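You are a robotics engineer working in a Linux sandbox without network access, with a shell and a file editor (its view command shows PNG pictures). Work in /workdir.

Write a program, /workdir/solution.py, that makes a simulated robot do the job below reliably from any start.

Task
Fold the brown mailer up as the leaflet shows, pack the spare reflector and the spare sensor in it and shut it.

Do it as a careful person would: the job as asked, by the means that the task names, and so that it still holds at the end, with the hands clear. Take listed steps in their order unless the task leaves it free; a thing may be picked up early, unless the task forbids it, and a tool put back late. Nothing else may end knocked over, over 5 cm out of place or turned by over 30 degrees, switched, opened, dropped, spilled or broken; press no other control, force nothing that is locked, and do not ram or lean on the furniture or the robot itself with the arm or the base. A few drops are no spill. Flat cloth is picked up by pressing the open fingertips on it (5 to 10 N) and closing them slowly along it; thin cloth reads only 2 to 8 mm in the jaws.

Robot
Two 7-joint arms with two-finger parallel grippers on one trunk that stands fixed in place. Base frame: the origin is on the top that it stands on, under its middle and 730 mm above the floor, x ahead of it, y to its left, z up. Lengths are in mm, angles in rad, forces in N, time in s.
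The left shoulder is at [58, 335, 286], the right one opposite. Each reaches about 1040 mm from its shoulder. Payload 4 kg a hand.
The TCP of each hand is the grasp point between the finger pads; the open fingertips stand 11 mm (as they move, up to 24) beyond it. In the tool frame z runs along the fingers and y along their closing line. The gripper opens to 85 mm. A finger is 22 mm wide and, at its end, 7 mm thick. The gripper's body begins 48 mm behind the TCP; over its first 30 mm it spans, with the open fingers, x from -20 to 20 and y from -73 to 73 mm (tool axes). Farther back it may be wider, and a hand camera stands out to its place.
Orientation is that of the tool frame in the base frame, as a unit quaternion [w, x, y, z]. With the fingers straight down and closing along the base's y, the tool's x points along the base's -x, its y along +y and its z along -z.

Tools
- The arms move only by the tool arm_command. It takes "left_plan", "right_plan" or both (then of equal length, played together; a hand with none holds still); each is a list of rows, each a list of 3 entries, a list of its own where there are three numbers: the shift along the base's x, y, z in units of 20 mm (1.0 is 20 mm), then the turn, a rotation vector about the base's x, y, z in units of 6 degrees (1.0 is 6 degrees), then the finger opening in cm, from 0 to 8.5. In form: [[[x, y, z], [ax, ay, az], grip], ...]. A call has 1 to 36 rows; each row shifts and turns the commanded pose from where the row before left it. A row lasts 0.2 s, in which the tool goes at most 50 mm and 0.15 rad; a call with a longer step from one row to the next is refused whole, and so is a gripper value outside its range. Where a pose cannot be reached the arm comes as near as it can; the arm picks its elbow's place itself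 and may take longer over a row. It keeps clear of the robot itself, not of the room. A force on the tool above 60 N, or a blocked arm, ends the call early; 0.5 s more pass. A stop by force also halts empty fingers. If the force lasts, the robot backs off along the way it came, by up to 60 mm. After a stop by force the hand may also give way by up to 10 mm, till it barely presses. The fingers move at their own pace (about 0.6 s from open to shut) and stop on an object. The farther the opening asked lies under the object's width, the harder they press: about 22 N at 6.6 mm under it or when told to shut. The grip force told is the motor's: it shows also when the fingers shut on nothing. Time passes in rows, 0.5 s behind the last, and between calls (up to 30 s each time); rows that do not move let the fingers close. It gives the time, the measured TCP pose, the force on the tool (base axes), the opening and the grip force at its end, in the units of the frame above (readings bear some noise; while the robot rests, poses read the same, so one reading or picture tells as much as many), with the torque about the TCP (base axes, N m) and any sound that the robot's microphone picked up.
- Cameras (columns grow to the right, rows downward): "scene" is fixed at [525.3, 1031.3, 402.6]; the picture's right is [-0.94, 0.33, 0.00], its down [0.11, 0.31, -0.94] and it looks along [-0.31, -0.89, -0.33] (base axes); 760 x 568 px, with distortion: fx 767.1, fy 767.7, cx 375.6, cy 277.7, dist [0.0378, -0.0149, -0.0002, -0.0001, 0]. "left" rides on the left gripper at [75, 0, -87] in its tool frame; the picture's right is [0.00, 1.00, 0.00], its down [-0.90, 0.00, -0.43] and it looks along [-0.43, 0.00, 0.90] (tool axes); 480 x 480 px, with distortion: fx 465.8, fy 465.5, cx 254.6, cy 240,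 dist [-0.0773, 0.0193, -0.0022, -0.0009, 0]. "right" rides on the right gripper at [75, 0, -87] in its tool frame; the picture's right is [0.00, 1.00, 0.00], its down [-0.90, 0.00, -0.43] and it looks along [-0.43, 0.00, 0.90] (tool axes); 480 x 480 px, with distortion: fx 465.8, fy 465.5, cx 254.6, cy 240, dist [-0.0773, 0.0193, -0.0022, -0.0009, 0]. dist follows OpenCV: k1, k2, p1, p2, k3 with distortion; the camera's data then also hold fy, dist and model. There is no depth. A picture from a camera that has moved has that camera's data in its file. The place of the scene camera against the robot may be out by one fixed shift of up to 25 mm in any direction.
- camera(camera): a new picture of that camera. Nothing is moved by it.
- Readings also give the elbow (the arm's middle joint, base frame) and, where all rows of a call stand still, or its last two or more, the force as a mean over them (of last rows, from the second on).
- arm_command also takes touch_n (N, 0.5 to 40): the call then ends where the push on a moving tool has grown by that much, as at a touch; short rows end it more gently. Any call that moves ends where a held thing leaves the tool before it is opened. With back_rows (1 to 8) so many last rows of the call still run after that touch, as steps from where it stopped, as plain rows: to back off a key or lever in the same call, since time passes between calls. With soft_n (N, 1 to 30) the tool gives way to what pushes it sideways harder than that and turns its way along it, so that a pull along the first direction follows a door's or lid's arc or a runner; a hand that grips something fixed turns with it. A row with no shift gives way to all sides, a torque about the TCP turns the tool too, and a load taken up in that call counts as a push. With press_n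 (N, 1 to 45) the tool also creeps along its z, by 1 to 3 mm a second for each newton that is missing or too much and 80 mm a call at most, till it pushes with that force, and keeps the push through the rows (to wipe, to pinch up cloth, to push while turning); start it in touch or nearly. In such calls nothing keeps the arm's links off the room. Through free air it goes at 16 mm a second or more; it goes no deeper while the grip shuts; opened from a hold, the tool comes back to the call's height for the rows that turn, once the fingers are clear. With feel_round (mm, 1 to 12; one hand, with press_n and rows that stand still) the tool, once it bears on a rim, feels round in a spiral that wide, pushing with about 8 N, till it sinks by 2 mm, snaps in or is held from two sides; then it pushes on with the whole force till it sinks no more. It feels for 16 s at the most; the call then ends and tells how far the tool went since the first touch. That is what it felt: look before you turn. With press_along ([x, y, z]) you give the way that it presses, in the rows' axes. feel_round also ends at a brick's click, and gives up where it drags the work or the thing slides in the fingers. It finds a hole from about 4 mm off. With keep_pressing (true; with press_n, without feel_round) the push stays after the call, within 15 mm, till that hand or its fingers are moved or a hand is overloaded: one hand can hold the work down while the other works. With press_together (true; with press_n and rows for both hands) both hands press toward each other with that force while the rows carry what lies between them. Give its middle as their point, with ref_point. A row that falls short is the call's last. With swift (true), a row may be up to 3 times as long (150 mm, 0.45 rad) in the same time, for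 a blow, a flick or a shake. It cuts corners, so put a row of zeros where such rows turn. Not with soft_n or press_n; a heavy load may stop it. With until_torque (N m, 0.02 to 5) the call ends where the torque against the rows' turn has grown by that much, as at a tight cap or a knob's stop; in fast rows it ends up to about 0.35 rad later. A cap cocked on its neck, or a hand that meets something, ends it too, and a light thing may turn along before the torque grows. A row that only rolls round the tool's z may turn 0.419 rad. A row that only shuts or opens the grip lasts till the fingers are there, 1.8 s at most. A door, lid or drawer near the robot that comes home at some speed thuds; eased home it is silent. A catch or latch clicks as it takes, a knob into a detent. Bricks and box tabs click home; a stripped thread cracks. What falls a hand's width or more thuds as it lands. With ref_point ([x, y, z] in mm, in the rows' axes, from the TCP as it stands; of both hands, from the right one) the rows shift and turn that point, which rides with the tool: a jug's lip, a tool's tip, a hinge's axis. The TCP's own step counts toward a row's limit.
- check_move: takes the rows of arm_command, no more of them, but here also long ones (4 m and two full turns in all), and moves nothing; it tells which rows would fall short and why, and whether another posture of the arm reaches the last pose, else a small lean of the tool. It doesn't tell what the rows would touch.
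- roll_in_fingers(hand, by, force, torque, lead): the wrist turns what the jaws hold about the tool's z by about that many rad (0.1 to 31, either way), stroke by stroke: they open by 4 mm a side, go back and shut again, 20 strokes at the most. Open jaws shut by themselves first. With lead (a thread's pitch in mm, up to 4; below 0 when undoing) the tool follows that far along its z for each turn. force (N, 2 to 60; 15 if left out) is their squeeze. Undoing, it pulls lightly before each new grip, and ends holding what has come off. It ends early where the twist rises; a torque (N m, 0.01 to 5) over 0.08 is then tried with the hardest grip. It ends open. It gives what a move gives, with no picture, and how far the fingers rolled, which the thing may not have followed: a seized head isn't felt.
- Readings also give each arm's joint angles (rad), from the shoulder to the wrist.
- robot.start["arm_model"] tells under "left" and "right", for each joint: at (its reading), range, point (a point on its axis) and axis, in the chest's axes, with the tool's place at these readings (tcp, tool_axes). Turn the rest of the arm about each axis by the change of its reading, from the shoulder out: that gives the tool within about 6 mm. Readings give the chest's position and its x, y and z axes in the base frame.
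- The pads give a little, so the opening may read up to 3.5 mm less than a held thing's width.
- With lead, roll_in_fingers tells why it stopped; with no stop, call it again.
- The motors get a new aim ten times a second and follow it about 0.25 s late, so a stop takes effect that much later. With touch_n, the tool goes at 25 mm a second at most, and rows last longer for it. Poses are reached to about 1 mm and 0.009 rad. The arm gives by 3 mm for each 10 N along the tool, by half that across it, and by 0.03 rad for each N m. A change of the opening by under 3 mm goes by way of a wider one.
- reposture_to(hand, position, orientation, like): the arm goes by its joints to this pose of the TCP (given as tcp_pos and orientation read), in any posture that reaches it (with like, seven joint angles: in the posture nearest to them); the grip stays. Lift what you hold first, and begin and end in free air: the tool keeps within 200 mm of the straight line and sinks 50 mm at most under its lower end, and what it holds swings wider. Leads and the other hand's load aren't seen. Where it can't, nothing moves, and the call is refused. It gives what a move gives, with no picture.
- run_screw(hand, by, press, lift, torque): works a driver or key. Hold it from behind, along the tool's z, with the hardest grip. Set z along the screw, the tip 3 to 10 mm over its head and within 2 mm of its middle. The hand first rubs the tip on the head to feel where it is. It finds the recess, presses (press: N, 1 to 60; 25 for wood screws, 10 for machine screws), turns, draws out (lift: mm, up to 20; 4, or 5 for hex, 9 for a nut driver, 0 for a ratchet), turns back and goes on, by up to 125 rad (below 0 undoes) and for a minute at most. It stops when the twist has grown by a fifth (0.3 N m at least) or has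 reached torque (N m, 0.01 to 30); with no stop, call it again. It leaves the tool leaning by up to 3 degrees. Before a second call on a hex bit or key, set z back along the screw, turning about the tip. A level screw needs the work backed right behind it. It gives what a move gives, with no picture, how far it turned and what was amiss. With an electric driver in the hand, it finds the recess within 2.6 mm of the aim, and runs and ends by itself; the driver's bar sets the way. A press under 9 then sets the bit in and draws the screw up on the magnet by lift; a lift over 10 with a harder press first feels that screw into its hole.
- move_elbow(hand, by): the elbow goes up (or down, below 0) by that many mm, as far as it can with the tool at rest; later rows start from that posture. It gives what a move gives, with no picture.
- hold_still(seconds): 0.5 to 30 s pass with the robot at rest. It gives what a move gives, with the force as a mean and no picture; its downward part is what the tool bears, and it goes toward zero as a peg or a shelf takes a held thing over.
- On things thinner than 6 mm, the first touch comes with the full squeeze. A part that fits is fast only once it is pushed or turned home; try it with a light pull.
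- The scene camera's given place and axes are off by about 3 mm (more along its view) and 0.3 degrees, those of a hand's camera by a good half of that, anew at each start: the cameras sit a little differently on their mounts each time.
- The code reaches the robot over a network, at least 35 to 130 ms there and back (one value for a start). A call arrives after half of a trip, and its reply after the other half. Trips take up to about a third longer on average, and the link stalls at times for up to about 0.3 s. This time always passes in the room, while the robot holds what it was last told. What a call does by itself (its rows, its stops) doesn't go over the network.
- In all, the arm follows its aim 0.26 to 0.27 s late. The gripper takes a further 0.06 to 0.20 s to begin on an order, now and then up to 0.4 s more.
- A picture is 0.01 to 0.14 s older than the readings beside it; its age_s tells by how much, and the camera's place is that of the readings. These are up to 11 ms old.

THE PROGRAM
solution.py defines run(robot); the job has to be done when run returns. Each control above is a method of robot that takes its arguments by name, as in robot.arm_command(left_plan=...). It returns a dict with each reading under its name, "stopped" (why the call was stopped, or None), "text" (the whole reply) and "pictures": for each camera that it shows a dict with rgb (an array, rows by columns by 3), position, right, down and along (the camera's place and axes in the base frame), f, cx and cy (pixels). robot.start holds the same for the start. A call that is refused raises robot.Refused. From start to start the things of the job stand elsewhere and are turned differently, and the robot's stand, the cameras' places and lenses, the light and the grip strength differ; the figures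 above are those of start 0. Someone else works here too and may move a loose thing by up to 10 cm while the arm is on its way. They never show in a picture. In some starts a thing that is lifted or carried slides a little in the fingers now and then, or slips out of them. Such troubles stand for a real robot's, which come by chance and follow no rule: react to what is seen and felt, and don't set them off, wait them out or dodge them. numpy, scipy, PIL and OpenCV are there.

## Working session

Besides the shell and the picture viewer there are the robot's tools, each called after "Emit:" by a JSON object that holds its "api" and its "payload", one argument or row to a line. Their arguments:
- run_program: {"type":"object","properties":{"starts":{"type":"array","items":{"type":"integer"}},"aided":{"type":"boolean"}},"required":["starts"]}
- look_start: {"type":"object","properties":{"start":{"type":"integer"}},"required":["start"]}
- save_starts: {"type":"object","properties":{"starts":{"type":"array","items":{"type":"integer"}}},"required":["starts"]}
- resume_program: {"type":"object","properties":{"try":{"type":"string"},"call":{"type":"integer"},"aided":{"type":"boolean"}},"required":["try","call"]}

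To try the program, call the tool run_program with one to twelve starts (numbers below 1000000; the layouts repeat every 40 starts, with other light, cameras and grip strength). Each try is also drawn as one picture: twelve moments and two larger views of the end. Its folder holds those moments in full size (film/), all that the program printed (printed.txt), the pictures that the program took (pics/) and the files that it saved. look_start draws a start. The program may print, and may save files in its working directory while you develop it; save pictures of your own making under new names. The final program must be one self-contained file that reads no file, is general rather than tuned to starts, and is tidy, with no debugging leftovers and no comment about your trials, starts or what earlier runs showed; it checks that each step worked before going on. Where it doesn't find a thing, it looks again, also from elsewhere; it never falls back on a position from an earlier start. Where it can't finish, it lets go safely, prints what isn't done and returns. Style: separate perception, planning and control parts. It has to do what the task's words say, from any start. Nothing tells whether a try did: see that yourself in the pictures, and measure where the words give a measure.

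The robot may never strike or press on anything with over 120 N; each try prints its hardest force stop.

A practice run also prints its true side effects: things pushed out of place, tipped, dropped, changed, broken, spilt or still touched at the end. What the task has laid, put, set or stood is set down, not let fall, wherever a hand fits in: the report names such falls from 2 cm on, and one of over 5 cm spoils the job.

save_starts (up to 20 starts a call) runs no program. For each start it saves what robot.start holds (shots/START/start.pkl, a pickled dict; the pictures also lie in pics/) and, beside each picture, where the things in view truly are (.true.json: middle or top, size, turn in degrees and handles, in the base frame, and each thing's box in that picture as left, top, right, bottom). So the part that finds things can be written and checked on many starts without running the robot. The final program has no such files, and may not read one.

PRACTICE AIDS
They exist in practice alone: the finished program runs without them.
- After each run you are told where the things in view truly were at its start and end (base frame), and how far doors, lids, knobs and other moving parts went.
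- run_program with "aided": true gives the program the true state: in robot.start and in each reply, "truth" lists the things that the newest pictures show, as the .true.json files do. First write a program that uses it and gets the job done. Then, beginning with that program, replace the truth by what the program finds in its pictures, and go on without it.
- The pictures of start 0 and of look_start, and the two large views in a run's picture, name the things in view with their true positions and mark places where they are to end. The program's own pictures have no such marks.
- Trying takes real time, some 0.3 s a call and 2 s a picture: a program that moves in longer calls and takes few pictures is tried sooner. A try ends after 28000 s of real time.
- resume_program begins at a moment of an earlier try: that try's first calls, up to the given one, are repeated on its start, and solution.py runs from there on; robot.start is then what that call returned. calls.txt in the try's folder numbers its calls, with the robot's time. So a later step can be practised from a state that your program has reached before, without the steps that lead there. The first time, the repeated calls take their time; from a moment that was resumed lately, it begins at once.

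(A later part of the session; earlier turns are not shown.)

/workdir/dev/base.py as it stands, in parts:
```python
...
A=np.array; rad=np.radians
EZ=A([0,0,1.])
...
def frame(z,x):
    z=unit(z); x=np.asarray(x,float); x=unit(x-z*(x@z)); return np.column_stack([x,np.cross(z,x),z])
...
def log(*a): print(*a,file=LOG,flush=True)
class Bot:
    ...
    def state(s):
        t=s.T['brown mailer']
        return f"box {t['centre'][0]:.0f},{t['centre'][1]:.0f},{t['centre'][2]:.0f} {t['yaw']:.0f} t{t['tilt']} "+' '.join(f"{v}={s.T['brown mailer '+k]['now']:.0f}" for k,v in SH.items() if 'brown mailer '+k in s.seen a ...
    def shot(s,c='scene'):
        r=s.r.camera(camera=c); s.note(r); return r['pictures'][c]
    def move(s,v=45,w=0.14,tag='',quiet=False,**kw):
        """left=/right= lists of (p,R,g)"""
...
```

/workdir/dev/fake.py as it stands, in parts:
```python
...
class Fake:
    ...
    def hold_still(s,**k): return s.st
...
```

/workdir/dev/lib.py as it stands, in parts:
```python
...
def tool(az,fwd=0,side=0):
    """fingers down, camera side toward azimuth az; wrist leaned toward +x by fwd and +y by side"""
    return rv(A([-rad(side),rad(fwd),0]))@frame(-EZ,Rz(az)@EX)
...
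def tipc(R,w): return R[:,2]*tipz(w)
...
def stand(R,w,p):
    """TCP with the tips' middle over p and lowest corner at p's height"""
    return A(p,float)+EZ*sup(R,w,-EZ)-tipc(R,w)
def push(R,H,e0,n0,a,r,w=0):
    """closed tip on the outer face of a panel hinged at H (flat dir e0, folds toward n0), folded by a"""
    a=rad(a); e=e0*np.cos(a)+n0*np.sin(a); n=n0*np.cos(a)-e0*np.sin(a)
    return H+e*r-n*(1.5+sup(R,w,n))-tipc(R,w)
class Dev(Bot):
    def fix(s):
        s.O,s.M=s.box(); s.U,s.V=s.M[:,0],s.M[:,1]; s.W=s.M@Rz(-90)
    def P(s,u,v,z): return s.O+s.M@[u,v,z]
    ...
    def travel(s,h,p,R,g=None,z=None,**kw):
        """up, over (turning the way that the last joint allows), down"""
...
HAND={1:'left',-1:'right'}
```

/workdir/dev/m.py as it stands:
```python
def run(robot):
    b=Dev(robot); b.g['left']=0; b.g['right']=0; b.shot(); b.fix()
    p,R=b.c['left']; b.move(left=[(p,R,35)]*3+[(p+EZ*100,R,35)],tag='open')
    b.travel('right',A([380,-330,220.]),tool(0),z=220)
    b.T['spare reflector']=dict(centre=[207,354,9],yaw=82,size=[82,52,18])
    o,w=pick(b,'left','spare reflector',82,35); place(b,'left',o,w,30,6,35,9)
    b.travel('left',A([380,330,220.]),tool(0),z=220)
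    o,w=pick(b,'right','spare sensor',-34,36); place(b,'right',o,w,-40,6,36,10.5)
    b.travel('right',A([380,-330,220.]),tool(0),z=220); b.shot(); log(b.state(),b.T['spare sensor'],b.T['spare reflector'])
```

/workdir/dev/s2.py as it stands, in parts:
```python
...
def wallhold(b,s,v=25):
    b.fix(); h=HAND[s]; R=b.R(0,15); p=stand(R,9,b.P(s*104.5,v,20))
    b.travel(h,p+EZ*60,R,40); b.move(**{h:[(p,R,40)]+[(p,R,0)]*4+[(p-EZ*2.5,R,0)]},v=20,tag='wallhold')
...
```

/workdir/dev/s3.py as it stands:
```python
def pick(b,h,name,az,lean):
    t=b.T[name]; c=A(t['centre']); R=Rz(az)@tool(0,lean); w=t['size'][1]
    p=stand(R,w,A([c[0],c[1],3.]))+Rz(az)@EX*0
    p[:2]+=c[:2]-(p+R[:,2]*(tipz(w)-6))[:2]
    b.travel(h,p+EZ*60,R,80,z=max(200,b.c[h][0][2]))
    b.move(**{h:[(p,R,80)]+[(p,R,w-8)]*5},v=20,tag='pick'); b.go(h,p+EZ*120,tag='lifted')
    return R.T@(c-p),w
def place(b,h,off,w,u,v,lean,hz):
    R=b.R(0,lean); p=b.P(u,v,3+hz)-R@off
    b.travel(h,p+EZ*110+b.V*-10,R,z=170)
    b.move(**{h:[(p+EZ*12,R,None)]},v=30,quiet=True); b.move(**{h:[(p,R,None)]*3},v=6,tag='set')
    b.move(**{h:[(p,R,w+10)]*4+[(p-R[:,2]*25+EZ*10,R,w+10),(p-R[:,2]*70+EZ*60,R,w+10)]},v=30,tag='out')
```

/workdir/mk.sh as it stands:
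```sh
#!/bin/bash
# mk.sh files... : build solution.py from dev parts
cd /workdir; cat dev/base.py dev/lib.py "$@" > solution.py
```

Emit:
{"api": "resume_program", "payload": {
  "try": "034_start14",
  "call": 125,
  "aided": true
}}

```text
start 14: the program ran to its end; ended at 384 s after 20 calls; force stops 0; side effects: spare sensor was let fall 5 cm into its place; picture: runs/035_start14/film.png
truly, at the start (base frame, mm): brown mailer middle [279.0, 33.0, 2.0], turned 102.0 degrees; spare reflector middle [207.0, 354.0, 9.0], turned 82.0 degrees; brown mailer inside top [275.0, 32.0, 3.0], turned 102.0 degrees; spare sensor middle [159.0, -261.0, 11.0], turned 146.0 degrees; brown mailer left front ear middle [401.0, -79.0, 2.0], turned to -0.0 degrees (shut 90.0, open 0.0); brown mailer right front ear middle [346.0, 185.0, 2.0], turned to -0.0 degrees (shut 90.0, open 0.0); brown mailer left wall top middle [315.0, -138.0, 2.0], turned to 0.0 degrees (shut 90.0, open 0.0); brown mailer left outer wall middle [307.0, -104.0, 2.0], turned to 0.0 degrees (shut 90.0, open 0.0); brown mailer left inner wall middle [321.0, -172.0, 2.0], turned to 0.0 degrees (shut 90.0, open 0.0); brown mailer front wall middle [375.0, 53.0, 2.0], turned to 0.0 degrees (shut 90.0, open 0.0); brown mailer right outer wall middle [251.0, 170.0, 2.0], turned to 0.0 degrees (shut 90.0, open 0.0); brown mailer right wall top middle [244.0, 204.0, 2.0], turned to 0.0 degrees (shut 90.0, open 0.0); brown mailer right inner wall middle [237.0, 238.0, 2.0], turned to 0.0 degrees (shut 90.0, open 0.0); brown mailer left back ear middle [212.0, -118.0, 2.0], turned to 0.0 degrees (shut 90.0, open 0.0); brown mailer right back ear middle [157.0, 146.0, 2.0], turned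 to 0.0 degrees (shut 90.0, open 0.0); brown mailer back wall middle [183.0, 13.0, 2.0], turned to -0.0 degrees (shut 90.0, open 0.0)
truly, at the end (base frame, mm): brown mailer middle [295.0, 49.0, 2.0], turned 85.0 degrees; spare reflector middle [289.0, 75.0, 12.0], turned -4.0 degrees; brown mailer inside top [291.0, 50.0, 3.0], turned 85.0 degrees; spare sensor middle [285.0, -36.0, 24.0], turned 180.0 degrees; brown mailer right lid wing middle [229.0, 176.0, 131.0], turned to 0.1 degrees (shut 90.0, open 0.0); brown mailer right wall top middle [304.0, 154.0, 65.0], turned to 83.7 degrees (shut 90.0, open 0.0); brown mailer right front ear middle [341.0, 151.0, 32.0], turned to 89.6 degrees (shut 90.0, open 0.0); brown mailer right outer wall middle [304.0, 157.0, 33.0], turned to 89.6 degrees (shut 90.0, open 0.0); brown mailer right inner wall middle [304.0, 150.0, 34.0], turned to 95.6 degrees (shut 90.0, open 0.0); brown mailer right back ear middle [265.0, 157.0, 34.0], turned to 89.5 degrees (shut 90.0, open 0.0); brown mailer tuck flap middle [212.0, 56.0, 222.0], turned to -0.0 degrees (shut 90.0, open 0.0); brown mailer left lid wing middle [209.0, -65.0, 131.0], turned to 1.4 degrees (shut 90.0, open 0.0); brown mailer left wall top middle [286.0, -56.0, 64.0], turned to 94.5 degrees (shut 90.0, open 0.0); brown mailer lid middle [219.0, 56.0, 129.0], turned to 0.4 degrees (shut 90.0, open 0.0); brown mailer front wall middle [362.0, 44.0, 33.0], turned to 89.3 degrees (shut 90.0, open 0.0); brown mailer left outer wall middle [286.0, -59.0, 33.0], turned to 89.6 degrees (shut 90.0, open 0.0)
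truly, parts that move: brown mailer left front ear turns from 90 (shut) to 0 (open) degrees: -0 at the start, -0 to 90 on the way, 89.6 at the end; brown mailer right front ear turns from 90 (shut) to 0 (open) degrees: -0 at the start, -0 to 90 on the way, 89.6 at the end; brown mailer left wall top turns from 90 (shut) to 0 (open) degrees: 0 at the start, 0 to 95 on the way, 94.5 at the end; brown mailer left outer wall turns from 90 (shut) to 0 (open) degrees: 0 at the start, 0 to 90.4 on the way, 89.6 at the end; brown mailer left inner wall turns from 90 (shut) to 0 (open) degrees: 0 at the start, 0 to 109.7 on the way, 84.8 at the end; brown mailer front wall turns from 90 (shut) to 0 (open) degrees: 0 at the start, 0 to 92 on the way, 89.3 at the end; brown mailer right outer wall turns from 90 (shut) to 0 (open) degrees: 0 at the start, 0 to 90.4 on the way, 89.6 at the end; brown mailer right wall top turns from 90 (shut) to 0 (open) degrees: 0 at the start, 0 to 93.9 on the way, 83.7 at the end
```

```bash
cd /workdir; cat > L.sh <<'E'
#!/bin/bash
d=$(ls -d /workdir/runs/* | tail -${2:-1} | head -1); echo $d $(tail -1 $d/calls.txt); cat $d/log.txt | tail -${1:-100} | sed -E 's/[lr][fb]e=[0-9]* //g; s/[lr][OTI]=[0-9]* //g'; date
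E
./L.sh
```

```text
/workdir/runs/035_start14 145 384.1 s camera
open l p261,104,145 e0,1,0 F0,0,-0 g35 | box 282,-2,2 91 t0 
pick l p209,364,26 e1,2,1 F0,0,1 g52 | box 282,-2,2 91 t0 B=84 
lifted l p208,364,146 e0,2,-0 F-1,-0,-0 g52 | box 282,-2,2 91 t0 
set l p285,28,29 e1,-0,0 F-1,0,4 g52 | box 282,-2,2 91 t0 F=89 B=84 
out l p325,28,146 e1,-1,-0 F0,1,-0 g62 | box 282,-2,2 91 t0 F=89 B=84 
pick r p167,-266,28 e-0,0,1 F0,1,0 g42 | box 282,-2,2 91 t0 B=84 
lifted r p167,-267,147 e0,-0,-1 F-1,-1,-1 g42 | box 282,-2,2 91 t0 B=84 
set r p290,-40,51 e4,2,21 F-2,-2,49 g49 | box 294,50,2 85 t0 F=89 B=85 Lid=1 lW=1 
out r p328,-42,148 e1,-1,2 F-0,1,0 g53 | box 295,49,2 85 t0 F=89 B=85 lW=1 
box 295,49,2 85 t0 F=89 lW=1 {'name': 'spare sensor', 'centre': [285.0, -36.0, 24.0], 'size': [82.0, 42.0, 21.0], 'yaw': 180.0, 'tilt': 90, 'foot_top_z': [3.0, 45.0]} {'name': 'spare reflector', 'centre': [289.0, 75.0, 12.0], 'size': [82.0, 52.0, 18.0], 'yaw': -4.0, 'tilt': 0, 'foot_top_z': [3.0, 21.0]}
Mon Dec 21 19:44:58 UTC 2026
```

```bash
cd /workdir
python - <<'E'
s=open('dev/s3.py').read()
s=s.replace("    b.travel(h,p+EZ*110+b.V*-10,R,z=170)\n","    b.travel(h,b.P(np.sign(u)*280,-60,170),R,z=170); b.move(**{h:[(b.P(u,-50,170),R,None),(p+EZ*110+b.V*-10,R,None)]},quiet=True)\n")
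s+='''def D(b,a): return EZ*np.cos(rad(a))-b.V*np.sin(rad(a))
def tuck(b,h,u=10):
    b.fix(); az=-90 if h=='left' else 90
    def G(th,d,r,w,lean=None,side=False):
        R=b.R(az,d if lean is None else lean); q=b.P(u,66.5,64.5)+130*D(b,th)+r*D(b,d)
        if side: q=q+D(b,d-90)*1.5+D(b,lean+90)*w/2
        return (q-tipc(R,w),R,w)
    p,R,_=G(-7,-5,28,60); b.travel(h,p+EZ*55,R,60,z=330)
    b.move(**{h:[G(-7,-5,28,60)]+[G(-7,-5,28,0)]*4},v=20,tag='pinch')
    for th,d in ((0,15),(4,35),(6,55),(6,68)): b.move(**{h:[G(th,d,28,0)]*2},v=8,w=.1,tag='turn')
    for th,d,r,w in ((6,72,30,16),(6,85,32,30),(6,100,34,40),(5,112,36,45)): b.move(**{h:[G(th,d,r,w,66,True)]*2},v=6,tag='push')
    b.move(**{h:[G(5,95,38,45,66,True),G(4,75,40,45,62,True),G(2,55,44,45,55,True),G(0,48,80,45,52)]},v=8,tag='off')
'''
open('dev/s3.py','w').write(s)
open('dev/m.py','a').write("    tuck(b,'left'); b.shot(); log(b.state())\n")
m=open('dev/m.py').read().replace(",b.T['spare sensor'],b.T['spare reflector']",",b.T['spare sensor']['centre']")
open('dev/m.py','w').write(m)
E
./mk.sh dev/s1.py dev/s2.py dev/s3.py dev/m.py
```

```text
(no output)
```

Emit:
{"api": "resume_program", "payload": {
  "try": "034_start14",
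  "call": 125,
  "aided": true
}}

```text
start 14: the program ran to its end; ended at 409 s after 34 calls; force stops 0; side effects: none; picture: runs/036_start14/film.png
truly, at the start (base frame, mm): brown mailer middle [279.0, 33.0, 2.0], turned 102.0 degrees; spare reflector middle [207.0, 354.0, 9.0], turned 82.0 degrees; brown mailer inside top [275.0, 32.0, 3.0], turned 102.0 degrees; spare sensor middle [159.0, -261.0, 11.0], turned 146.0 degrees; brown mailer left front ear middle [401.0, -79.0, 2.0], turned to -0.0 degrees (shut 90.0, open 0.0); brown mailer right front ear middle [346.0, 185.0, 2.0], turned to -0.0 degrees (shut 90.0, open 0.0); brown mailer left wall top middle [315.0, -138.0, 2.0], turned to 0.0 degrees (shut 90.0, open 0.0); brown mailer left outer wall middle [307.0, -104.0, 2.0], turned to 0.0 degrees (shut 90.0, open 0.0); brown mailer left inner wall middle [321.0, -172.0, 2.0], turned to 0.0 degrees (shut 90.0, open 0.0); brown mailer front wall middle [375.0, 53.0, 2.0], turned to 0.0 degrees (shut 90.0, open 0.0); brown mailer right outer wall middle [251.0, 170.0, 2.0], turned to 0.0 degrees (shut 90.0, open 0.0); brown mailer right wall top middle [244.0, 204.0, 2.0], turned to 0.0 degrees (shut 90.0, open 0.0); brown mailer right inner wall middle [237.0, 238.0, 2.0], turned to 0.0 degrees (shut 90.0, open 0.0); brown mailer left back ear middle [212.0, -118.0, 2.0], turned to 0.0 degrees (shut 90.0, open 0.0); brown mailer right back ear middle [157.0, 146.0, 2.0], turned to 0.0 degrees (shut 90.0, open 0.0); brown mailer back wall middle [183.0, 13.0, 2.0], turned to -0.0 degrees (shut 90.0, open 0.0)
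truly, at the end (base frame, mm): brown mailer middle [275.0, -3.0, 2.0], turned 91.0 degrees; spare reflector middle [269.0, 28.0, 12.0], turned 1.0 degrees; brown mailer inside top [271.0, -3.0, 3.0], turned 91.0 degrees; spare sensor middle [269.0, -44.0, 14.0], turned -180.0 degrees; brown mailer tuck flap middle [238.0, -3.0, 216.0], turned to 26.0 degrees (shut 90.0, open 0.0); brown mailer lid middle [214.0, -4.0, 129.0], turned to 11.8 degrees (shut 90.0, open 0.0); brown mailer right lid wing middle [212.0, 117.0, 130.0], turned to 0.1 degrees (shut 90.0, open 0.0); brown mailer right wall top middle [274.0, 102.0, 65.0], turned to 83.7 degrees (shut 90.0, open 0.0); brown mailer left wall top middle [277.0, -108.0, 65.0], turned to 82.4 degrees (shut 90.0, open 0.0); brown mailer front wall middle [342.0, -2.0, 33.0], turned to 89.3 degrees (shut 90.0, open 0.0); brown mailer back wall middle [207.0, -4.0, 33.0], turned to 86.2 degrees (shut 90.0, open 0.0); brown mailer right inner wall middle [274.0, 98.0, 34.0], turned to 95.6 degrees (shut 90.0, open 0.0); brown mailer right outer wall middle [274.0, 106.0, 33.0], turned to 89.6 degrees (shut 90.0, open 0.0); brown mailer right front ear middle [311.0, 103.0, 32.0], turned to 89.6 degrees (shut 90.0, open 0.0); brown mailer right back ear middle [235.0, 102.0, 34.0], turned to 89.6 degrees (shut 90.0, open 0.0); brown mailer left outer wall middle [277.0, -111.0, 33.0], turned to 89.6 degrees (shut 90.0, open 0.0)
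truly, parts that move: brown mailer left front ear turns from 90 (shut) to 0 (open) degrees: -0 at the start, -0 to 89.6 on the way, 89.6 at the end; brown mailer right front ear turns from 90 (shut) to 0 (open) degrees: -0 at the start, -0 to 89.6 on the way, 89.6 at the end; brown mailer left wall top turns from 90 (shut) to 0 (open) degrees: 0 at the start, 0 to 82.4 on the way, 82.4 at the end; brown mailer left outer wall turns from 90 (shut) to 0 (open) degrees: 0 at the start, 0 to 89.6 on the way, 89.6 at the end; brown mailer left inner wall turns from 90 (shut) to 0 (open) degrees: 0 at the start, 0 to 96.9 on the way, 96.9 at the end; brown mailer front wall turns from 90 (shut) to 0 (open) degrees: 0 at the start, 0 to 89.4 on the way, 89.3 at the end; brown mailer right outer wall turns from 90 (shut) to 0 (open) degrees: 0 at the start, 0 to 89.9 on the way, 89.6 at the end; brown mailer right wall top turns from 90 (shut) to 0 (open) degrees: 0 at the start, 0 to 84.6 on the way, 83.7 at the end
```

```bash
cd /workdir; ./L.sh
```

```text
/workdir/runs/036_start14 159 408.9 s camera
open l p261,104,145 e-0,1,-0 F0,0,-0 g35 | box 282,-2,2 91 t0 F=89 B=84 
pick l p209,364,26 e1,2,0 F0,-0,0 g52 | box 282,-2,2 91 t0 B=84 
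lifted l p208,365,146 e-0,3,-0 F-1,-0,0 g52 | box 282,-2,2 91 t0 F=89 
set l p285,29,29 e1,1,0 F-0,1,5 g52 | box 282,-2,2 91 t0 F=89 B=84 
out l p326,31,147 e2,2,0 F-0,-2,0 g62 | box 282,-2,2 91 t0 F=89 B=84 
pick r p168,-266,27 e1,1,0 F-0,-1,-0 g42 | box 282,-2,2 91 t0 B=84 
lifted r p169,-265,147 e2,1,-0 F0,0,-0 g42 | box 282,-2,2 91 t0 B=84 
set r p285,-42,30 e-2,-0,1 F-0,-2,8 g42 | box 282,-2,2 91 t0 F=89 B=84 
out r p326,-43,145 e-1,-2,-2 F0,0,0 g52 | box 283,-4,2 91 t0 F=89 B=84 
box 283,-4,2 91 t0 [275.0, -45.0, 14.0]
pinch l p195,6,246 e-1,1,1 F-0,0,2 g3 | box 283,-3,2 91 t0 B=84 Lid=1 
turn l p228,7,246 e-1,2,1 F0,0,-1 g3 | box 280,-3,2 91 t0 F=89 B=84 Lid=9 T=11 
turn l p254,8,238 e-2,2,1 F1,0,1 g3 | box 276,-2,2 91 t1 F=89 B=84 Lid=14 T=25 
turn l p271,7,225 e-2,1,1 F-0,0,0 g3 | box 275,-3,3 91 t1 F=89 B=84 Lid=16 T=43 
turn l p277,7,213 e-1,1,-0 F-0,0,1 g3 | box 275,-3,2 91 t1 F=89 B=84 Lid=16 T=56 
push l p281,7,208 e-2,1,1 F-0,2,3 g17 | box 275,-3,2 91 t0 F=89 B=85 Lid=18 T=49 
push l p289,7,196 e-0,1,2 F0,-0,4 g31 | box 275,-3,2 91 t0 F=89 B=86 Lid=20 T=50 
push l p292,7,181 e-0,1,1 F-0,-1,4 g41 | box 275,-3,2 91 t0 F=89 B=86 Lid=26 T=43 
push l p291,7,173 e0,1,3 F2,-1,7 g46 | box 275,-3,2 91 t0 F=89 B=86 Lid=29 T=43 
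off l p292,8,262 e-2,2,0 F0,0,1 g44 | box 275,-3,2 91 t0 F=89 B=86 Lid=12 T=26 
box 275,-3,2 91 t0 F=89 B=86 Lid=12 T=26 rI=96
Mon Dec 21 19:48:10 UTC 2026
```

```bash
cd /workdir
python - <<'E'
s=open('dev/s3.py').read()
s=s[:s.index('def tuck')]
s+='''def tuck(b,s):
    wallhold(b,-s,-20); h=HAND[s]; u=s*20
    def G(th,d,r,w):
        R=b.R(s*90,d); q=b.P(u,66.5,64.5)+130*D(b,th)+r*D(b,d)
        return (q-tipc(R,w),R,w)
    p,R,_=G(-7,-3,28,60); b.travel(h,p+EZ*55,R,60,z=330)
    b.move(**{h:[G(-7,-3,28,60)]+[G(-7,-3,28,0)]*4},v=20,tag='pinch')
    b.move(**{h:[G(-6,d,28,0) for d in (15,35,55,70,70)]},v=10,w=.1,tag='turn')
    b.move(**{h:[G(0,50,28,0),G(2,38,28,0)]+[G(2,38,28,40)]*3+[G(2,38,85,40)]},v=15,w=.1,tag='off')
    b.travel(h,b.P(s*260,-60,260),b.R(s*60),z=300)
    h=HAND[-s]; p,R=b.c[h]; b.move(**{h:[(p,R,35)]*3+[(p+EZ*100,R,35),(b.P(-s*260,-60,200),R,35)]},tag='open')
def wingpose(b,s,th,om,w,back=0,r=80,d=38,tilt=15):
    e=D(b,th); x=s*b.U*np.cos(rad(om))+D(b,th+90)*np.sin(rad(om)); R=frame(-(e*np.cos(rad(tilt))+x*np.sin(rad(tilt))),x)
    return (b.P(s*96.5,66.5,64.5)+r*e+d*x-tipc(R,w)-R[:,2]*back,R,w)
def wings(b):
    b.shot(); b.fix()
    for s in (1,-1):
        p,R,w=wingpose(b,s,2,0,60,45); b.travel(HAND[s],p,R,60,z=250)
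    def both(L,**kw): b.move(**{HAND[s]:[wingpose(b,s,*x) for x in L] for s in (1,-1)},**kw)
    both([(2,0,60)]+[(2,0,0)]*4,v=20,tag='pinch')
    both([(2,om,0) for om in (20,40,60,80,95,95)],v=12,w=.12,tag='turn')
    both([(th,95,0) for th in (12,22,32)],v=8,tag='in')
    both([(th,93,0) for th in (42,50,50)],v=8,tag='in')
    both([(50,90,22)]*4,tag='open')
    both([(50,90,22,80)],v=20,tag='out')
'''
open('dev/s3.py','w').write(s)
m=open('dev/m.py').read().replace("tuck(b,'left'); b.shot()","tuck(b,1); wings(b); b.shot()")
open('dev/m.py','w').write(m)
E
./mk.sh dev/s1.py dev/s2.py dev/s3.py dev/m.py
```

```text
(no output)
```

Emit:
{"api": "resume_program", "payload": {
  "try": "034_start14",
  "call": 125,
  "aided": true
}}

```text
start 14: the program ran to its end; ended at 436 s after 40 calls; force stops 0; side effects: none; picture: runs/037_start14/film.png
truly, at the start (base frame, mm): brown mailer middle [279.0, 33.0, 2.0], turned 102.0 degrees; spare reflector middle [207.0, 354.0, 9.0], turned 82.0 degrees; brown mailer inside top [275.0, 32.0, 3.0], turned 102.0 degrees; spare sensor middle [159.0, -261.0, 11.0], turned 146.0 degrees; brown mailer left front ear middle [401.0, -79.0, 2.0], turned to -0.0 degrees (shut 90.0, open 0.0); brown mailer right front ear middle [346.0, 185.0, 2.0], turned to -0.0 degrees (shut 90.0, open 0.0); brown mailer left wall top middle [315.0, -138.0, 2.0], turned to 0.0 degrees (shut 90.0, open 0.0); brown mailer left outer wall middle [307.0, -104.0, 2.0], turned to 0.0 degrees (shut 90.0, open 0.0); brown mailer left inner wall middle [321.0, -172.0, 2.0], turned to 0.0 degrees (shut 90.0, open 0.0); brown mailer front wall middle [375.0, 53.0, 2.0], turned to 0.0 degrees (shut 90.0, open 0.0); brown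 mailer right outer wall middle [251.0, 170.0, 2.0], turned to 0.0 degrees (shut 90.0, open 0.0); brown mailer right wall top middle [244.0, 204.0, 2.0], turned to 0.0 degrees (shut 90.0, open 0.0); brown mailer right inner wall middle [237.0, 238.0, 2.0], turned to 0.0 degrees (shut 90.0, open 0.0); brown mailer left back ear middle [212.0, -118.0, 2.0], turned to 0.0 degrees (shut 90.0, open 0.0); brown mailer right back ear middle [157.0, 146.0, 2.0], turned to 0.0 degrees (shut 90.0, open 0.0); brown mailer back wall middle [183.0, 13.0, 2.0], turned to -0.0 degrees (shut 90.0, open 0.0)
truly, at the end (base frame, mm): brown mailer middle [287.0, -1.0, 2.0], turned 91.0 degrees; spare reflector middle [283.0, 29.0, 12.0], turned 0.0 degrees; brown mailer inside top [283.0, -1.0, 3.0], turned 91.0 degrees; spare sensor middle [283.0, -42.0, 14.0], turned -179.0 degrees; brown mailer right front ear middle [323.0, 105.0, 32.0], turned to 89.6 degrees (shut 90.0, open 0.0); brown mailer left front ear middle [326.0, -106.0, 32.0], turned to 89.6 degrees (shut 90.0, open 0.0); brown mailer right wall top middle [286.0, 104.0, 65.0], turned to 83.7 degrees (shut 90.0, open 0.0); brown mailer left wall top middle [289.0, -106.0, 65.0], turned to 81.8 degrees (shut 90.0, open 0.0); brown mailer left lid wing middle [259.0, -107.0, 121.0], turned to 68.6 degrees (shut 90.0, open 0.0); brown mailer right lid wing middle [256.0, 105.0, 122.0], turned to 65.5 degrees (shut 90.0, open 0.0); brown mailer front wall middle [354.0, 0.0, 33.0], turned to 89.3 degrees (shut 90.0, open 0.0); brown mailer right inner wall middle [286.0, 100.0, 34.0], turned to 95.6 degrees (shut 90.0, open 0.0); brown mailer right outer wall middle [286.0, 107.0, 33.0], turned to 89.6 degrees (shut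 90.0, open 0.0); brown mailer left inner wall middle [289.0, -102.0, 34.0], turned to 97.5 degrees (shut 90.0, open 0.0); brown mailer left outer wall middle [289.0, -110.0, 33.0], turned to 89.6 degrees (shut 90.0, open 0.0); brown mailer tuck flap middle [277.0, -1.0, 206.0], turned to 33.9 degrees (shut 90.0, open 0.0)
truly, parts that move: brown mailer left front ear turns from 90 (shut) to 0 (open) degrees: -0 at the start, -0 to 89.6 on the way, 89.6 at the end; brown mailer right front ear turns from 90 (shut) to 0 (open) degrees: -0 at the start, -0 to 89.6 on the way, 89.6 at the end; brown mailer left wall top turns from 90 (shut) to 0 (open) degrees: 0 at the start, 0 to 82.6 on the way, 81.8 at the end; brown mailer left outer wall turns from 90 (shut) to 0 (open) degrees: 0 at the start, 0 to 89.9 on the way, 89.6 at the end; brown mailer left inner wall turns from 90 (shut) to 0 (open) degrees: 0 at the start, 0 to 97.8 on the way, 97.5 at the end; brown mailer front wall turns from 90 (shut) to 0 (open) degrees: 0 at the start, 0 to 89.4 on the way, 89.3 at the end; brown mailer right outer wall turns from 90 (shut) to 0 (open) degrees: 0 at the start, 0 to 89.9 on the way, 89.6 at the end; brown mailer right wall top turns from 90 (shut) to 0 (open) degrees: 0 at the start, 0 to 84.6 on the way, 83.7 at the end
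```

```bash
cd /workdir; ./L.sh 14
```

```text
/workdir/runs/037_start14 165 435.6 s camera
out r p326,-43,145 e-1,-1,-2 F-0,0,0 g52 | box 283,-4,2 91 t0 F=89 B=84 
box 283,-4,2 91 t0 [276.0, -44.0, 14.0]
wallhold r p311,-108,48 e0,0,4 F-1,-1,5 g10 | box 283,-3,2 91 t0 F=89 B=84 
pinch l p198,13,246 e-0,-2,-0 F0,0,1 g3 j7=-2.796 | box 283,-3,2 91 t0 F=89 B=84 Lid=2 T=1 
turn l p253,15,212 e2,-1,1 F1,-2,0 g3 | box 282,-2,2 91 t0 F=89 B=84 Lid=4 T=71 
off l p288,16,280 e1,-0,1 F-0,0,-0 g40 | box 283,-3,2 91 t0 F=89 B=84 Lid=1 T=34 
open r p346,-262,202 e-1,1,2 F0,1,-1 g35 | box 283,-3,2 91 t0 T=34 
pinch l p216,135,168 e-1,-1,0 F0,-2,1 g3 r p222,-144,168 e-1,1,-0 F-0,3,-1 g3 | box 288,-2,2 91 t0 Lid=7 T=34 
turn l p261,89,166 e-1,0,-0 F1,4,4 g3 r p265,-97,166 e-1,-1,-1 F-0,-3,0 g3 | box 290,-4,2 91 t0 Lid=8 T=34 lW=96 rW=95 
in l p305,91,130 e-2,1,1 F-1,3,7 g3 r p309,-95,129 e-1,0,0 F-1,-4,-0 g3 | box 288,-3,2 91 t0 Lid=36 T=34 lW=96 rW=95 
in l p322,92,98 e-0,0,1 F-1,3,6 g3 r p325,-97,97 e-1,-0,-0 F-0,-3,-0 g3 | box 287,-3,2 91 t0 T=34 lW=94 rW=93 
open l p322,93,96 e-1,-2,-1 F0,0,0 g22 r p325,-97,97 e-1,2,0 F0,-0,0 g22 | box 287,-1,2 91 t0 F=89 lW=69 rW=66 
out l p395,96,130 e0,1,-1 F0,2,-1 g22 r p398,-98,132 e-0,0,1 F0,-0,-2 g22 | box 287,-1,2 91 t0 F=89 T=34 lW=69 rW=66 
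box 287,-1,2 91 t0 F=89 T=34 lW=69 rW=66
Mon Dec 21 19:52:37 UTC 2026
```

```bash
cd /workdir
tail -6 runs/037_start14/calls.txt
python - <<'E'
s=open('dev/s3.py').read()
s=s[:s.index("    both([(50,90,22)]*4")]
s+='''def shut(b,s):
    """side s: tuck finger; side -s: lid finger"""
    hA,hB=HAND[s],HAND[-s]; RB=b.R(180,-5); RA=b.R(0,20); H=b.P(0,66.5,64.5)
    def leave(k): b.move(**{HAND[k]:[wingpose(b,k,50,90,22)]*4+[wingpose(b,k,50,90,22,75)]},v=25,tag='leave')
    def L(th,r=48,u=40): return (push(RB,H-s*u*b.U,EZ,-b.V,th,r),RB,0)
    def K(th,ph,r,u=35): return (push(RA,H+s*u*b.U+130*D(b,th),EZ,-b.V,th+ph,r),RA,0)
    leave(-s); b.move(**{hB:[(b.P(-s*190,-120,160),b.R(0,45),0),(b.P(-s*190,-60,230),b.R(0,0),0)]},quiet=True)
    b.travel(hB,L(30)[0],RB,0,z=230); b.move(**{hB:[L(45),L(53),L(53)]},v=5,tag='lidfinger')
    leave(s); b.move(**{hA:[(b.P(s*190,-130,170),b.R(0,45),0),(b.P(s*120,-110,230),RA,0),K(52,15,45)]},tag='over')
    for x in ((52,40,45),(52,60,42),(52,80,38),(52,100,34),(53,112,32)): b.move(**{hA:[K(*x)]*2},v=6,tag='tuck')
    for th,ph in ((60,111),(65,109),(70,107)): b.move(**{hA:[K(th,ph,32)]*2,hB:[L(th+1)]*2},v=5,tag='down')
    b.move(**{hA:[(b.c[hA][0]-b.V*25+EZ*10,RA,0),(b.P(s*60,-90,150),RA,0)]},tag='away')
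    b.move(**{hB:[L(80),L(88),L(92),L(92)]},v=3,tag='lid')
    R=b.R(0,10); b.move(**{hA:[(stand(R,0,b.P(s*45,-45,z)),R,0) for z in (100,75)]},quiet=True); b.move(**{hA:[(stand(R,0,b.P(s*45,-45,58)),R,0)]*3},v=3,tag='press')
    b.move(**{h:[(b.c[h][0]+EZ*100,None,None)] for h in (hA,hB)},tag='up')
'''
open('dev/s3.py','w').write(s)
open('dev/m.py','w').write('''def run(robot):
    b=Dev(robot); b.g['left']=0; b.g['right']=0; b.shot(); b.fix(); b.O=A([283,-3,0.]); b.O[0]=286
    shut(b,1); b.r.hold_still(seconds=5); b.shot(); log(b.state()); b.shot('left')
''')
E
./mk.sh dev/s1.py dev/s2.py dev/s3.py dev/m.py
```

```text
160 428.0 s arm_command
161 430.4 s arm_command
162 432.3 s arm_command
163 433.7 s arm_command
164 435.6 s arm_command
165 435.6 s camera
```

Emit:
{"api": "resume_program", "payload": {
  "try": "037_start14",
  "call": 162,
  "aided": true
}}

```text
start 14: the program ran to its end; ended at 475 s after 23 calls; force stops 0; side effects: none; picture: runs/038_start14/film.png
truly, at the start (base frame, mm): brown mailer middle [279.0, 33.0, 2.0], turned 102.0 degrees; spare reflector middle [207.0, 354.0, 9.0], turned 82.0 degrees; brown mailer inside top [275.0, 32.0, 3.0], turned 102.0 degrees; spare sensor middle [159.0, -261.0, 11.0], turned 146.0 degrees; brown mailer left front ear middle [401.0, -79.0, 2.0], turned to -0.0 degrees (shut 90.0, open 0.0); brown mailer right front ear middle [346.0, 185.0, 2.0], turned to -0.0 degrees (shut 90.0, open 0.0); brown mailer left wall top middle [315.0, -138.0, 2.0], turned to 0.0 degrees (shut 90.0, open 0.0); brown mailer left outer wall middle [307.0, -104.0, 2.0], turned to 0.0 degrees (shut 90.0, open 0.0); brown mailer left inner wall middle [321.0, -172.0, 2.0], turned to 0.0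 degrees (shut 90.0, open 0.0); brown mailer front wall middle [375.0, 53.0, 2.0], turned to 0.0 degrees (shut 90.0, open 0.0); brown mailer right outer wall middle [251.0, 170.0, 2.0], turned to 0.0 degrees (shut 90.0, open 0.0); brown mailer right wall top middle [244.0, 204.0, 2.0], turned to 0.0 degrees (shut 90.0, open 0.0); brown mailer right inner wall middle [237.0, 238.0, 2.0], turned to 0.0 degrees (shut 90.0, open 0.0); brown mailer left back ear middle [212.0, -118.0, 2.0], turned to 0.0 degrees (shut 90.0, open 0.0); brown mailer right back ear middle [157.0, 146.0, 2.0], turned to 0.0 degrees (shut 90.0, open 0.0); brown mailer back wall middle [183.0, 13.0, 2.0], turned to -0.0 degrees (shut 90.0, open 0.0)
truly, at the end (base frame, mm): brown mailer middle [268.0, -10.0, 2.0], turned 99.0 degrees; spare reflector middle [260.0, 19.0, 12.0], turned 8.0 degrees; brown mailer inside top [264.0, -11.0, 3.0], turned 99.0 degrees; spare sensor middle [270.0, -52.0, 14.0], turned -172.0 degrees; brown mailer tuck flap middle [346.0, 2.0, 108.0], turned to 25.1 degrees (shut 90.0, open 0.0); brown mailer lid middle [259.0, -11.0, 87.0], turned to 72.8 degrees (shut 90.0, open 0.0); brown mailer left lid wing middle [283.0, -106.0, 66.0], turned to 88.5 degrees (shut 90.0, open 0.0); brown mailer left wall top middle [284.0, -114.0, 65.0], turned to 81.8 degrees (shut 90.0, open 0.0); brown mailer right lid wing middle [253.0, 87.0, 66.0], turned to 88.5 degrees (shut 90.0, open 0.0); brown mailer right wall top middle [252.0, 94.0, 65.0], turned to 83.7 degrees (shut 90.0, open 0.0); brown mailer front wall middle [334.0, 0.0, 33.0], turned to 89.0 degrees (shut 90.0, open 0.0); brown mailer left inner wall middle [283.0, -110.0, 34.0], turned to 97.5 degrees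 (shut 90.0, open 0.0); brown mailer back wall middle [200.0, -20.0, 33.0], turned to 86.5 degrees (shut 90.0, open 0.0); brown mailer left outer wall middle [284.0, -117.0, 33.0], turned to 89.6 degrees (shut 90.0, open 0.0); brown mailer left back ear middle [246.0, -120.0, 34.0], turned to 89.6 degrees (shut 90.0, open 0.0); brown mailer right outer wall middle [251.0, 97.0, 33.0], turned to 89.6 degrees (shut 90.0, open 0.0)
truly, parts that move: brown mailer left front ear turns from 90 (shut) to 0 (open) degrees: -0 at the start, -0 to 89.6 on the way, 89.6 at the end; brown mailer right front ear turns from 90 (shut) to 0 (open) degrees: -0 at the start, -0 to 89.6 on the way, 89.6 at the end; brown mailer left wall top turns from 90 (shut) to 0 (open) degrees: 0 at the start, 0 to 82.6 on the way, 81.8 at the end; brown mailer left outer wall turns from 90 (shut) to 0 (open) degrees: 0 at the start, 0 to 89.8 on the way, 89.6 at the end; brown mailer left inner wall turns from 90 (shut) to 0 (open) degrees: 0 at the start, 0 to 97.8 on the way, 97.5 at the end; brown mailer front wall turns from 90 (shut) to 0 (open) degrees: 0 at the start, 0 to 89.4 on the way, 89 at the end; brown mailer right outer wall turns from 90 (shut) to 0 (open) degrees: 0 at the start, 0 to 89.9 on the way, 89.6 at the end; brown mailer right wall top turns from 90 (shut) to 0 (open) degrees: 0 at the start, 0 to 84.6 on the way, 83.7 at the end
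```

```bash
cd /workdir; ./L.sh
```

```text
/workdir/runs/038_start14 185 475.1 s camera
leave r p397,-98,132 e1,-0,3 F-0,0,0 g22 | box 288,-4,2 91 t0 F=89 Lid=55 T=34 lW=88 
lidfinger r p251,-44,125 e-1,-0,2 F-4,-2,9 g0 | box 288,-4,2 91 t0 F=89 B=86 Lid=55 T=34 lW=88 
leave l p393,95,126 e-1,-0,-3 F-0,-1,-0 g22 | box 289,-4,2 91 t0 F=89 B=86 Lid=57 T=34 lW=88 
over l p366,34,188 e-1,0,-5 F-0,0,-0 g0 | box 289,-4,2 91 t0 F=89 B=86 Lid=57 T=34 lW=88 
tuck l p375,33,167 e1,-1,-3 F1,1,0 g0 | box 289,-4,2 91 t0 F=89 B=86 Lid=58 T=37 lW=88 
tuck l p369,33,151 e0,-1,-2 F1,-0,2 g0 | box 288,-4,2 91 t0 F=89 B=86 Lid=58 T=53 lW=88 
tuck l p361,32,144 e-1,-1,-1 F1,2,1 g0 | box 280,-6,2 94 t0 F=89 B=86 Lid=62 T=52 lW=88 
tuck l p353,32,140 e-0,-1,-1 F-0,0,2 g0 | box 273,-9,2 97 t0 F=89 B=86 Lid=64 T=49 lW=88 
tuck l p349,32,135 e-0,-1,-2 F0,1,2 g0 | box 267,-10,2 99 t0 F=89 B=86 Lid=67 T=47 lW=88 
down l p356,32,120 e0,-2,-3 F2,-0,2 g0 r p257,-43,116 e-0,0,-1 F0,1,-0 g0 | box 267,-10,2 99 t0 F=89 B=86 Lid=73 T=44 lW=88 
down l p360,31,110 e1,-2,-2 F0,-0,1 g0 r p260,-44,112 e0,-0,-0 F-0,0,0 g0 | box 267,-10,2 99 t0 F=89 B=86 Lid=77 T=43 lW=89 
down l p362,32,97 e-0,-2,-3 F1,1,2 g0 r p262,-44,108 e0,-0,0 F0,0,1 g0 | box 267,-10,2 99 t0 F=89 B=86 Lid=82 T=43 lW=89 
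away l p375,58,147 e0,-1,-3 F1,0,-0 g0 | box 267,-10,2 99 t0 F=89 B=86 Lid=79 T=34 lW=89 
lid r p266,-43,93 e-0,0,3 F-0,-2,11 g0 | box 268,-10,2 99 t0 F=89 B=86 Lid=91 T=29 lW=89 
press l p334,41,90 e0,-2,7 F-2,3,20 g0 | box 268,-10,2 99 t0 F=89 B=86 Lid=92 T=12 lW=89 
up l p336,42,181 e1,-1,-3 F0,0,-0 g0 r p267,-42,188 e0,1,-2 F0,-1,-1 g0 | box 268,-10,2 99 t0 F=89 B=86 Lid=73 T=25 lW=88 
box 268,-10,2 99 t0 F=89 B=86 Lid=73 T=25 lW=88
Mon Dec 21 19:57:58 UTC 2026
```

```bash
cd /workdir
python - <<'E'
s=open('dev/s3.py').read()
s=s.replace("[G(-6,d,28,0) for d in (15,35,55,70,70)]","[G(th,d,28,0) for th,d in ((-8,15),(-14,35),(-22,55),(-28,70),(-32,80),(-32,80))]")
s=s.replace("[G(0,50,28,0),G(2,38,28,0)]+[G(2,38,28,40)]*3+[G(2,38,85,40)]","[G(-10,68,28,0),G(14,68,28,0),G(6,60,28,0)]+[G(6,60,28,40)]*3+[G(6,60,85,40)]")
s=s.replace("b.R(s*90,d); q","b.R(s*90,d); q").replace("r=80,d=38,tilt=15","r=80,d=42,tilt=20")
s=s.replace("wingpose(b,s,2,0,60,45)","wingpose(b,s,5,0,70,45)").replace("p,R,60,z=250","p,R,70,z=250").replace("[(2,0,60)]+[(2,0,0)]*4","[(5,0,70)]+[(5,0,0)]*4").replace("(2,om,0)","(4,om,0)")
s=s.replace("RB=b.R(180,-5); RA=b.R(0,20); H=b.P(0,66.5,64.5)","RB=b.R(180,-10); RA=b.R(0,22); H=b.P(0,69,64.5)")
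s=s.replace("def L(th,r=48,u=40): return (push(RB,H-s*u*b.U,EZ,-b.V,th,r),RB,0)","def L(th,r=24,dp=1.5): return (push(RB,H,EZ,-b.V,th,r)+dp*D(b,th+90),RB,0)")
s=s.replace("def K(th,ph,r,u=35)","def K(th,ph,r,u=0)")
s=s.replace("b.travel(hB,L(30)[0],RB,0,z=230); b.move(**{hB:[L(45),L(53),L(53)]}","b.travel(hB,L(50,24,-12)[0],RB,0,z=230); b.move(**{hB:[L(50,24,-3),L(52),L(52)]}")
s=s.replace("(b.P(s*120,-110,230),RA,0),K(52,15,45)]","(b.P(s*120,-110,220),RA,0),K(52,30,45)]")
s=s.replace("((52,40,45),(52,60,42),(52,80,38),(52,100,34),(53,112,32)): b.move(**{hA:[K(*x)]*2},v=6,tag='tuck')","((53,60,44),(53,80,40),(53,100,36),(54,112,34)): b.move(**{hA:[K(*x)]*2,hB:[(None,None,0)]},v=6,tag='tuck')")
s=s.replace("b.P(s*60,-90,150)","b.P(0,-90,150)").replace("b.P(s*45,-45,z)","b.P(0,-45,z)").replace("b.P(s*45,-45,58)","b.P(0,-45,58)")
open('dev/s3.py','w').write(s)
open('dev/m.py','w').write('''def run(robot):
    b=Dev(robot); b.g['left']=0; b.g['right']=0; b.shot(); b.fix()
    p,R=b.c['left']; b.move(left=[(p,R,35)]*3+[(p+EZ*100,R,35)],tag='open')
    b.travel('right',A([380,-330,220.]),tool(0),z=220)
    b.T['spare reflector']=dict(centre=[207,354,9],yaw=82,size=[82,52,18])
    o,w=pick(b,'left','spare reflector',82,35); place(b,'left',o,w,30,6,35,9)
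    b.travel('left',A([380,330,220.]),tool(0),z=220)
    o,w=pick(b,'right','spare sensor',-34,36); place(b,'right',o,w,-40,6,36,10.5)
    tuck(b,1); wings(b)
    shut(b,1); b.r.hold_still(seconds=5); b.shot(); log(b.state()); b.shot('left')
''')
E
./mk.sh dev/s1.py dev/s2.py dev/s3.py dev/m.py
```

```text
(no output)
```

Emit:
{"api": "resume_program", "payload": {
  "try": "034_start14",
  "call": 125,
  "aided": true
}}

```text
start 14: the program ran to its end; ended at 473 s after 56 calls; force stops 0; side effects: none; picture: runs/039_start14/film.png
truly, at the start (base frame, mm): brown mailer middle [279.0, 33.0, 2.0], turned 102.0 degrees; spare reflector middle [207.0, 354.0, 9.0], turned 82.0 degrees; brown mailer inside top [275.0, 32.0, 3.0], turned 102.0 degrees; spare sensor middle [159.0, -261.0, 11.0], turned 146.0 degrees; brown mailer left front ear middle [401.0, -79.0, 2.0], turned to -0.0 degrees (shut 90.0, open 0.0); brown mailer right front ear middle [346.0, 185.0, 2.0], turned to -0.0 degrees (shut 90.0, open 0.0); brown mailer left wall top middle [315.0, -138.0, 2.0], turned to 0.0 degrees (shut 90.0, open 0.0); brown mailer left outer wall middle [307.0, -104.0, 2.0], turned to 0.0 degrees (shut 90.0, open 0.0); brown mailer left inner wall middle [321.0, -172.0, 2.0], turned to 0.0 degrees (shut 90.0, open 0.0); brown mailer front wall middle [375.0, 53.0, 2.0], turned to 0.0 degrees (shut 90.0, open 0.0); brown mailer right outer wall middle [251.0, 170.0, 2.0], turned to 0.0 degrees (shut 90.0, open 0.0); brown mailer right wall top middle [244.0, 204.0, 2.0], turned to 0.0 degrees (shut 90.0, open 0.0); brown mailer right inner wall middle [237.0, 238.0, 2.0], turned to 0.0 degrees (shut 90.0, open 0.0); brown mailer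 left back ear middle [212.0, -118.0, 2.0], turned to 0.0 degrees (shut 90.0, open 0.0); brown mailer right back ear middle [157.0, 146.0, 2.0], turned to 0.0 degrees (shut 90.0, open 0.0); brown mailer back wall middle [183.0, 13.0, 2.0], turned to -0.0 degrees (shut 90.0, open 0.0)
truly, at the end (base frame, mm): brown mailer middle [287.0, -1.0, 2.0], turned 91.0 degrees; brown mailer lid middle [283.0, -2.0, 62.0], turned to 94.2 degrees (shut 90.0, open 0.0); brown mailer front wall middle [354.0, -1.0, 33.0], turned to 89.2 degrees (shut 90.0, open 0.0); brown mailer tuck flap middle [349.0, -1.0, 32.0], turned to 85.0 degrees (shut 90.0, open 0.0); brown mailer back wall middle [220.0, -2.0, 33.0], turned to 87.8 degrees (shut 90.0, open 0.0); brown mailer left wall top middle [288.0, -107.0, 65.0], turned to 81.7 degrees (shut 90.0, open 0.0); brown mailer right wall top middle [286.0, 104.0, 65.0], turned to 83.6 degrees (shut 90.0, open 0.0); brown mailer left lid wing middle [285.0, -99.0, 39.0], turned to 89.0 degrees (shut 90.0, open 0.0); brown mailer right lid wing middle [283.0, 96.0, 39.0], turned to 89.0 degrees (shut 90.0, open 0.0); brown mailer left front ear middle [325.0, -106.0, 32.0], turned to 89.6 degrees (shut 90.0, open 0.0); brown mailer left inner wall middle [288.0, -103.0, 34.0], turned to 97.6 degrees (shut 90.0, open 0.0); brown mailer right front ear middle [323.0, 104.0, 32.0], turned to 89.6 degrees (shut 90.0, open 0.0); brown mailer right inner wall middle [286.0, 100.0, 34.0], turned to 95.7 degrees (shut 90.0, open 0.0); brown mailer right back ear middle [248.0, 103.0, 33.0], turned to 89.6 degrees (shut 90.0, open 0.0); brown mailer left back ear middle [251.0, -107.0, 33.0], turned to 89.6 degrees (shut 90.0, open 0.0); brown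 mailer left outer wall middle [288.0, -110.0, 33.0], turned to 89.6 degrees (shut 90.0, open 0.0)
truly, parts that move: brown mailer left front ear turns from 90 (shut) to 0 (open) degrees: -0 at the start, -0 to 89.6 on the way, 89.6 at the end; brown mailer right front ear turns from 90 (shut) to 0 (open) degrees: -0 at the start, -0 to 89.6 on the way, 89.6 at the end; brown mailer left wall top turns from 90 (shut) to 0 (open) degrees: 0 at the start, 0 to 82.6 on the way, 81.7 at the end; brown mailer left outer wall turns from 90 (shut) to 0 (open) degrees: 0 at the start, 0 to 89.8 on the way, 89.6 at the end; brown mailer left inner wall turns from 90 (shut) to 0 (open) degrees: 0 at the start, 0 to 97.8 on the way, 97.6 at the end; brown mailer front wall turns from 90 (shut) to 0 (open) degrees: 0 at the start, 0 to 89.4 on the way, 89.2 at the end; brown mailer right outer wall turns from 90 (shut) to 0 (open) degrees: 0 at the start, 0 to 89.9 on the way, 89.6 at the end; brown mailer right wall top turns from 90 (shut) to 0 (open) degrees: 0 at the start, 0 to 84.6 on the way, 83.6 at the end
```

```bash
cd /workdir; ./L.sh 25
```

```text
/workdir/runs/039_start14 181 473.0 s camera
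wallhold r p310,-107,46 e-1,-0,2 F-2,-1,7 g9 | box 283,-2,2 91 t0 F=89 B=84 
pinch l p197,17,244 e-1,1,-1 F-0,0,1 g3 j7=-2.8 | box 282,-2,2 91 t0 F=89 B=84 Lid=2 
turn l p197,16,186 e-2,0,2 F-3,-1,10 g3 | box 281,-2,2 92 t0 F=89 B=84 Lid=-22 T=110 
off l p322,18,245 e-1,0,-2 F-0,-0,0 g40 | box 282,-2,2 91 t0 F=89 B=86 Lid=3 T=53 
open r p346,-261,202 e-1,1,2 F0,0,0 g35 | box 282,-2,2 91 t0 F=89 Lid=3 T=53 
pinch l p222,144,167 e-0,-0,-0 F0,-2,-0 g3 r p226,-151,167 e-1,-1,-0 F-1,1,0 g3 | box 286,-1,2 91 t0 Lid=8 T=53 lW=1 
turn l p271,90,164 e0,0,1 F-0,1,-0 g3 r p273,-95,163 e-1,-1,-0 F1,-1,3 g3 | box 286,-3,2 90 t0 Lid=8 T=53 lW=96 rW=94 
in l p310,91,126 e-0,0,1 F-1,0,-1 g3 r p312,-94,124 e-2,-0,-1 F2,-2,5 g3 | box 284,-2,2 90 t0 Lid=34 T=53 lW=96 rW=94 
in l p324,93,94 e-0,0,2 F-0,-2,-0 g3 r p328,-96,92 e-1,-1,-0 F0,1,2 g3 | box 285,-2,2 90 t0 T=53 lW=93 rW=92 
leave r p384,-97,111 e-15,-0,-6 F0,0,0 g22 | box 285,-2,2 91 t0 F=89 Lid=52 T=53 lW=88 rW=93  right hand out of reach, approached as far as the arm can: row 7 (row 7: joint 6 at its end (1 is at the shoulder); short by 15.0 mm and 0.0 rad)
lidfinger r p226,-2,108 e1,1,1 F-2,-2,2 g0 | box 287,-2,2 91 t0 F=89 B=88 Lid=52 T=53 lW=88 rW=93 
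leave l p391,97,116 e-4,0,-1 F0,-1,0 g22 | box 287,-1,2 91 t0 F=89 B=88 Lid=52 T=53 lW=88 rW=88  left hand out of reach, approached as far as the arm can: row 7 (row 7: joint 6 at its end (1 is at the shoulder); short by 5.0 mm and 0.0 rad)
over l p367,1,182 e-1,1,2 F-0,-1,-1 g0 | box 287,-1,2 91 t0 B=88 Lid=51 T=53 lW=88 rW=88 
tuck l p367,0,150 e-0,1,1 F1,0,0 g0 r p227,-2,107 e2,2,0 F0,0,2 g0 | box 287,-1,2 91 t0 F=89 B=88 Lid=52 T=70 lW=88 rW=88 
tuck l p359,-0,143 e1,0,2 F4,-1,2 g0 r p226,-2,108 e2,1,1 F-3,-1,2 g0 | box 287,-1,2 91 t0 F=89 B=88 Lid=52 T=86 lW=88 rW=88 
tuck l p351,-0,140 e2,0,3 F4,-1,2 g0 r p226,-1,108 e1,2,1 F-3,1,4 g0 | box 286,-1,2 91 t0 F=89 B=88 Lid=52 T=102 lW=88 rW=88 
tuck l p347,-0,135 e2,0,2 F4,0,3 g0 r p226,-1,108 e2,2,1 F-2,0,2 g0 | box 286,-1,2 91 t0 F=89 B=88 Lid=52 T=112 lW=88 rW=88 
down l p352,-1,124 e2,0,2 F4,1,2 g0 r p228,-2,105 e0,1,2 F-4,1,6 g0 | box 286,-1,2 91 t0 F=89 B=88 Lid=58 T=112 lW=88 rW=88 
down l p355,-1,112 e1,0,1 F4,0,2 g0 r p230,-2,102 e0,1,2 F-4,1,4 g0 | box 286,-1,2 91 t0 F=89 B=88 Lid=64 T=112 lW=88 rW=88 
down l p358,-0,101 e1,0,1 F3,-1,2 g0 r p232,-1,100 e1,1,2 F-6,-0,7 g0 | box 286,-1,2 91 t0 F=89 B=88 Lid=69 T=111 lW=88 rW=88 
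away l p372,-1,152 e-0,-0,2 F0,0,-1 g0 | box 287,-1,2 91 t0 F=89 B=88 Lid=69 T=99 lW=88 rW=88 
lid r p235,-2,94 e2,1,4 F-1,-2,10 g0 | box 287,-1,2 91 t0 F=89 B=88 Lid=80 T=96 lW=89 rW=89 
press l p331,-1,87 e-1,0,3 F-1,2,7 g0 | box 287,-1,2 91 t0 F=89 B=88 Lid=94 T=85 lW=89 rW=89 
up l p329,-2,185 e-2,-1,1 F-1,1,-1 g0 r p235,-2,190 e2,1,0 F0,-1,0 g0 | box 287,-1,2 91 t0 F=89 B=88 Lid=94 T=85 lW=89 rW=89 
box 287,-1,2 91 t0 F=89 B=88 Lid=94 T=85 lW=89
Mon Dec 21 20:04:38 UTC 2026
```

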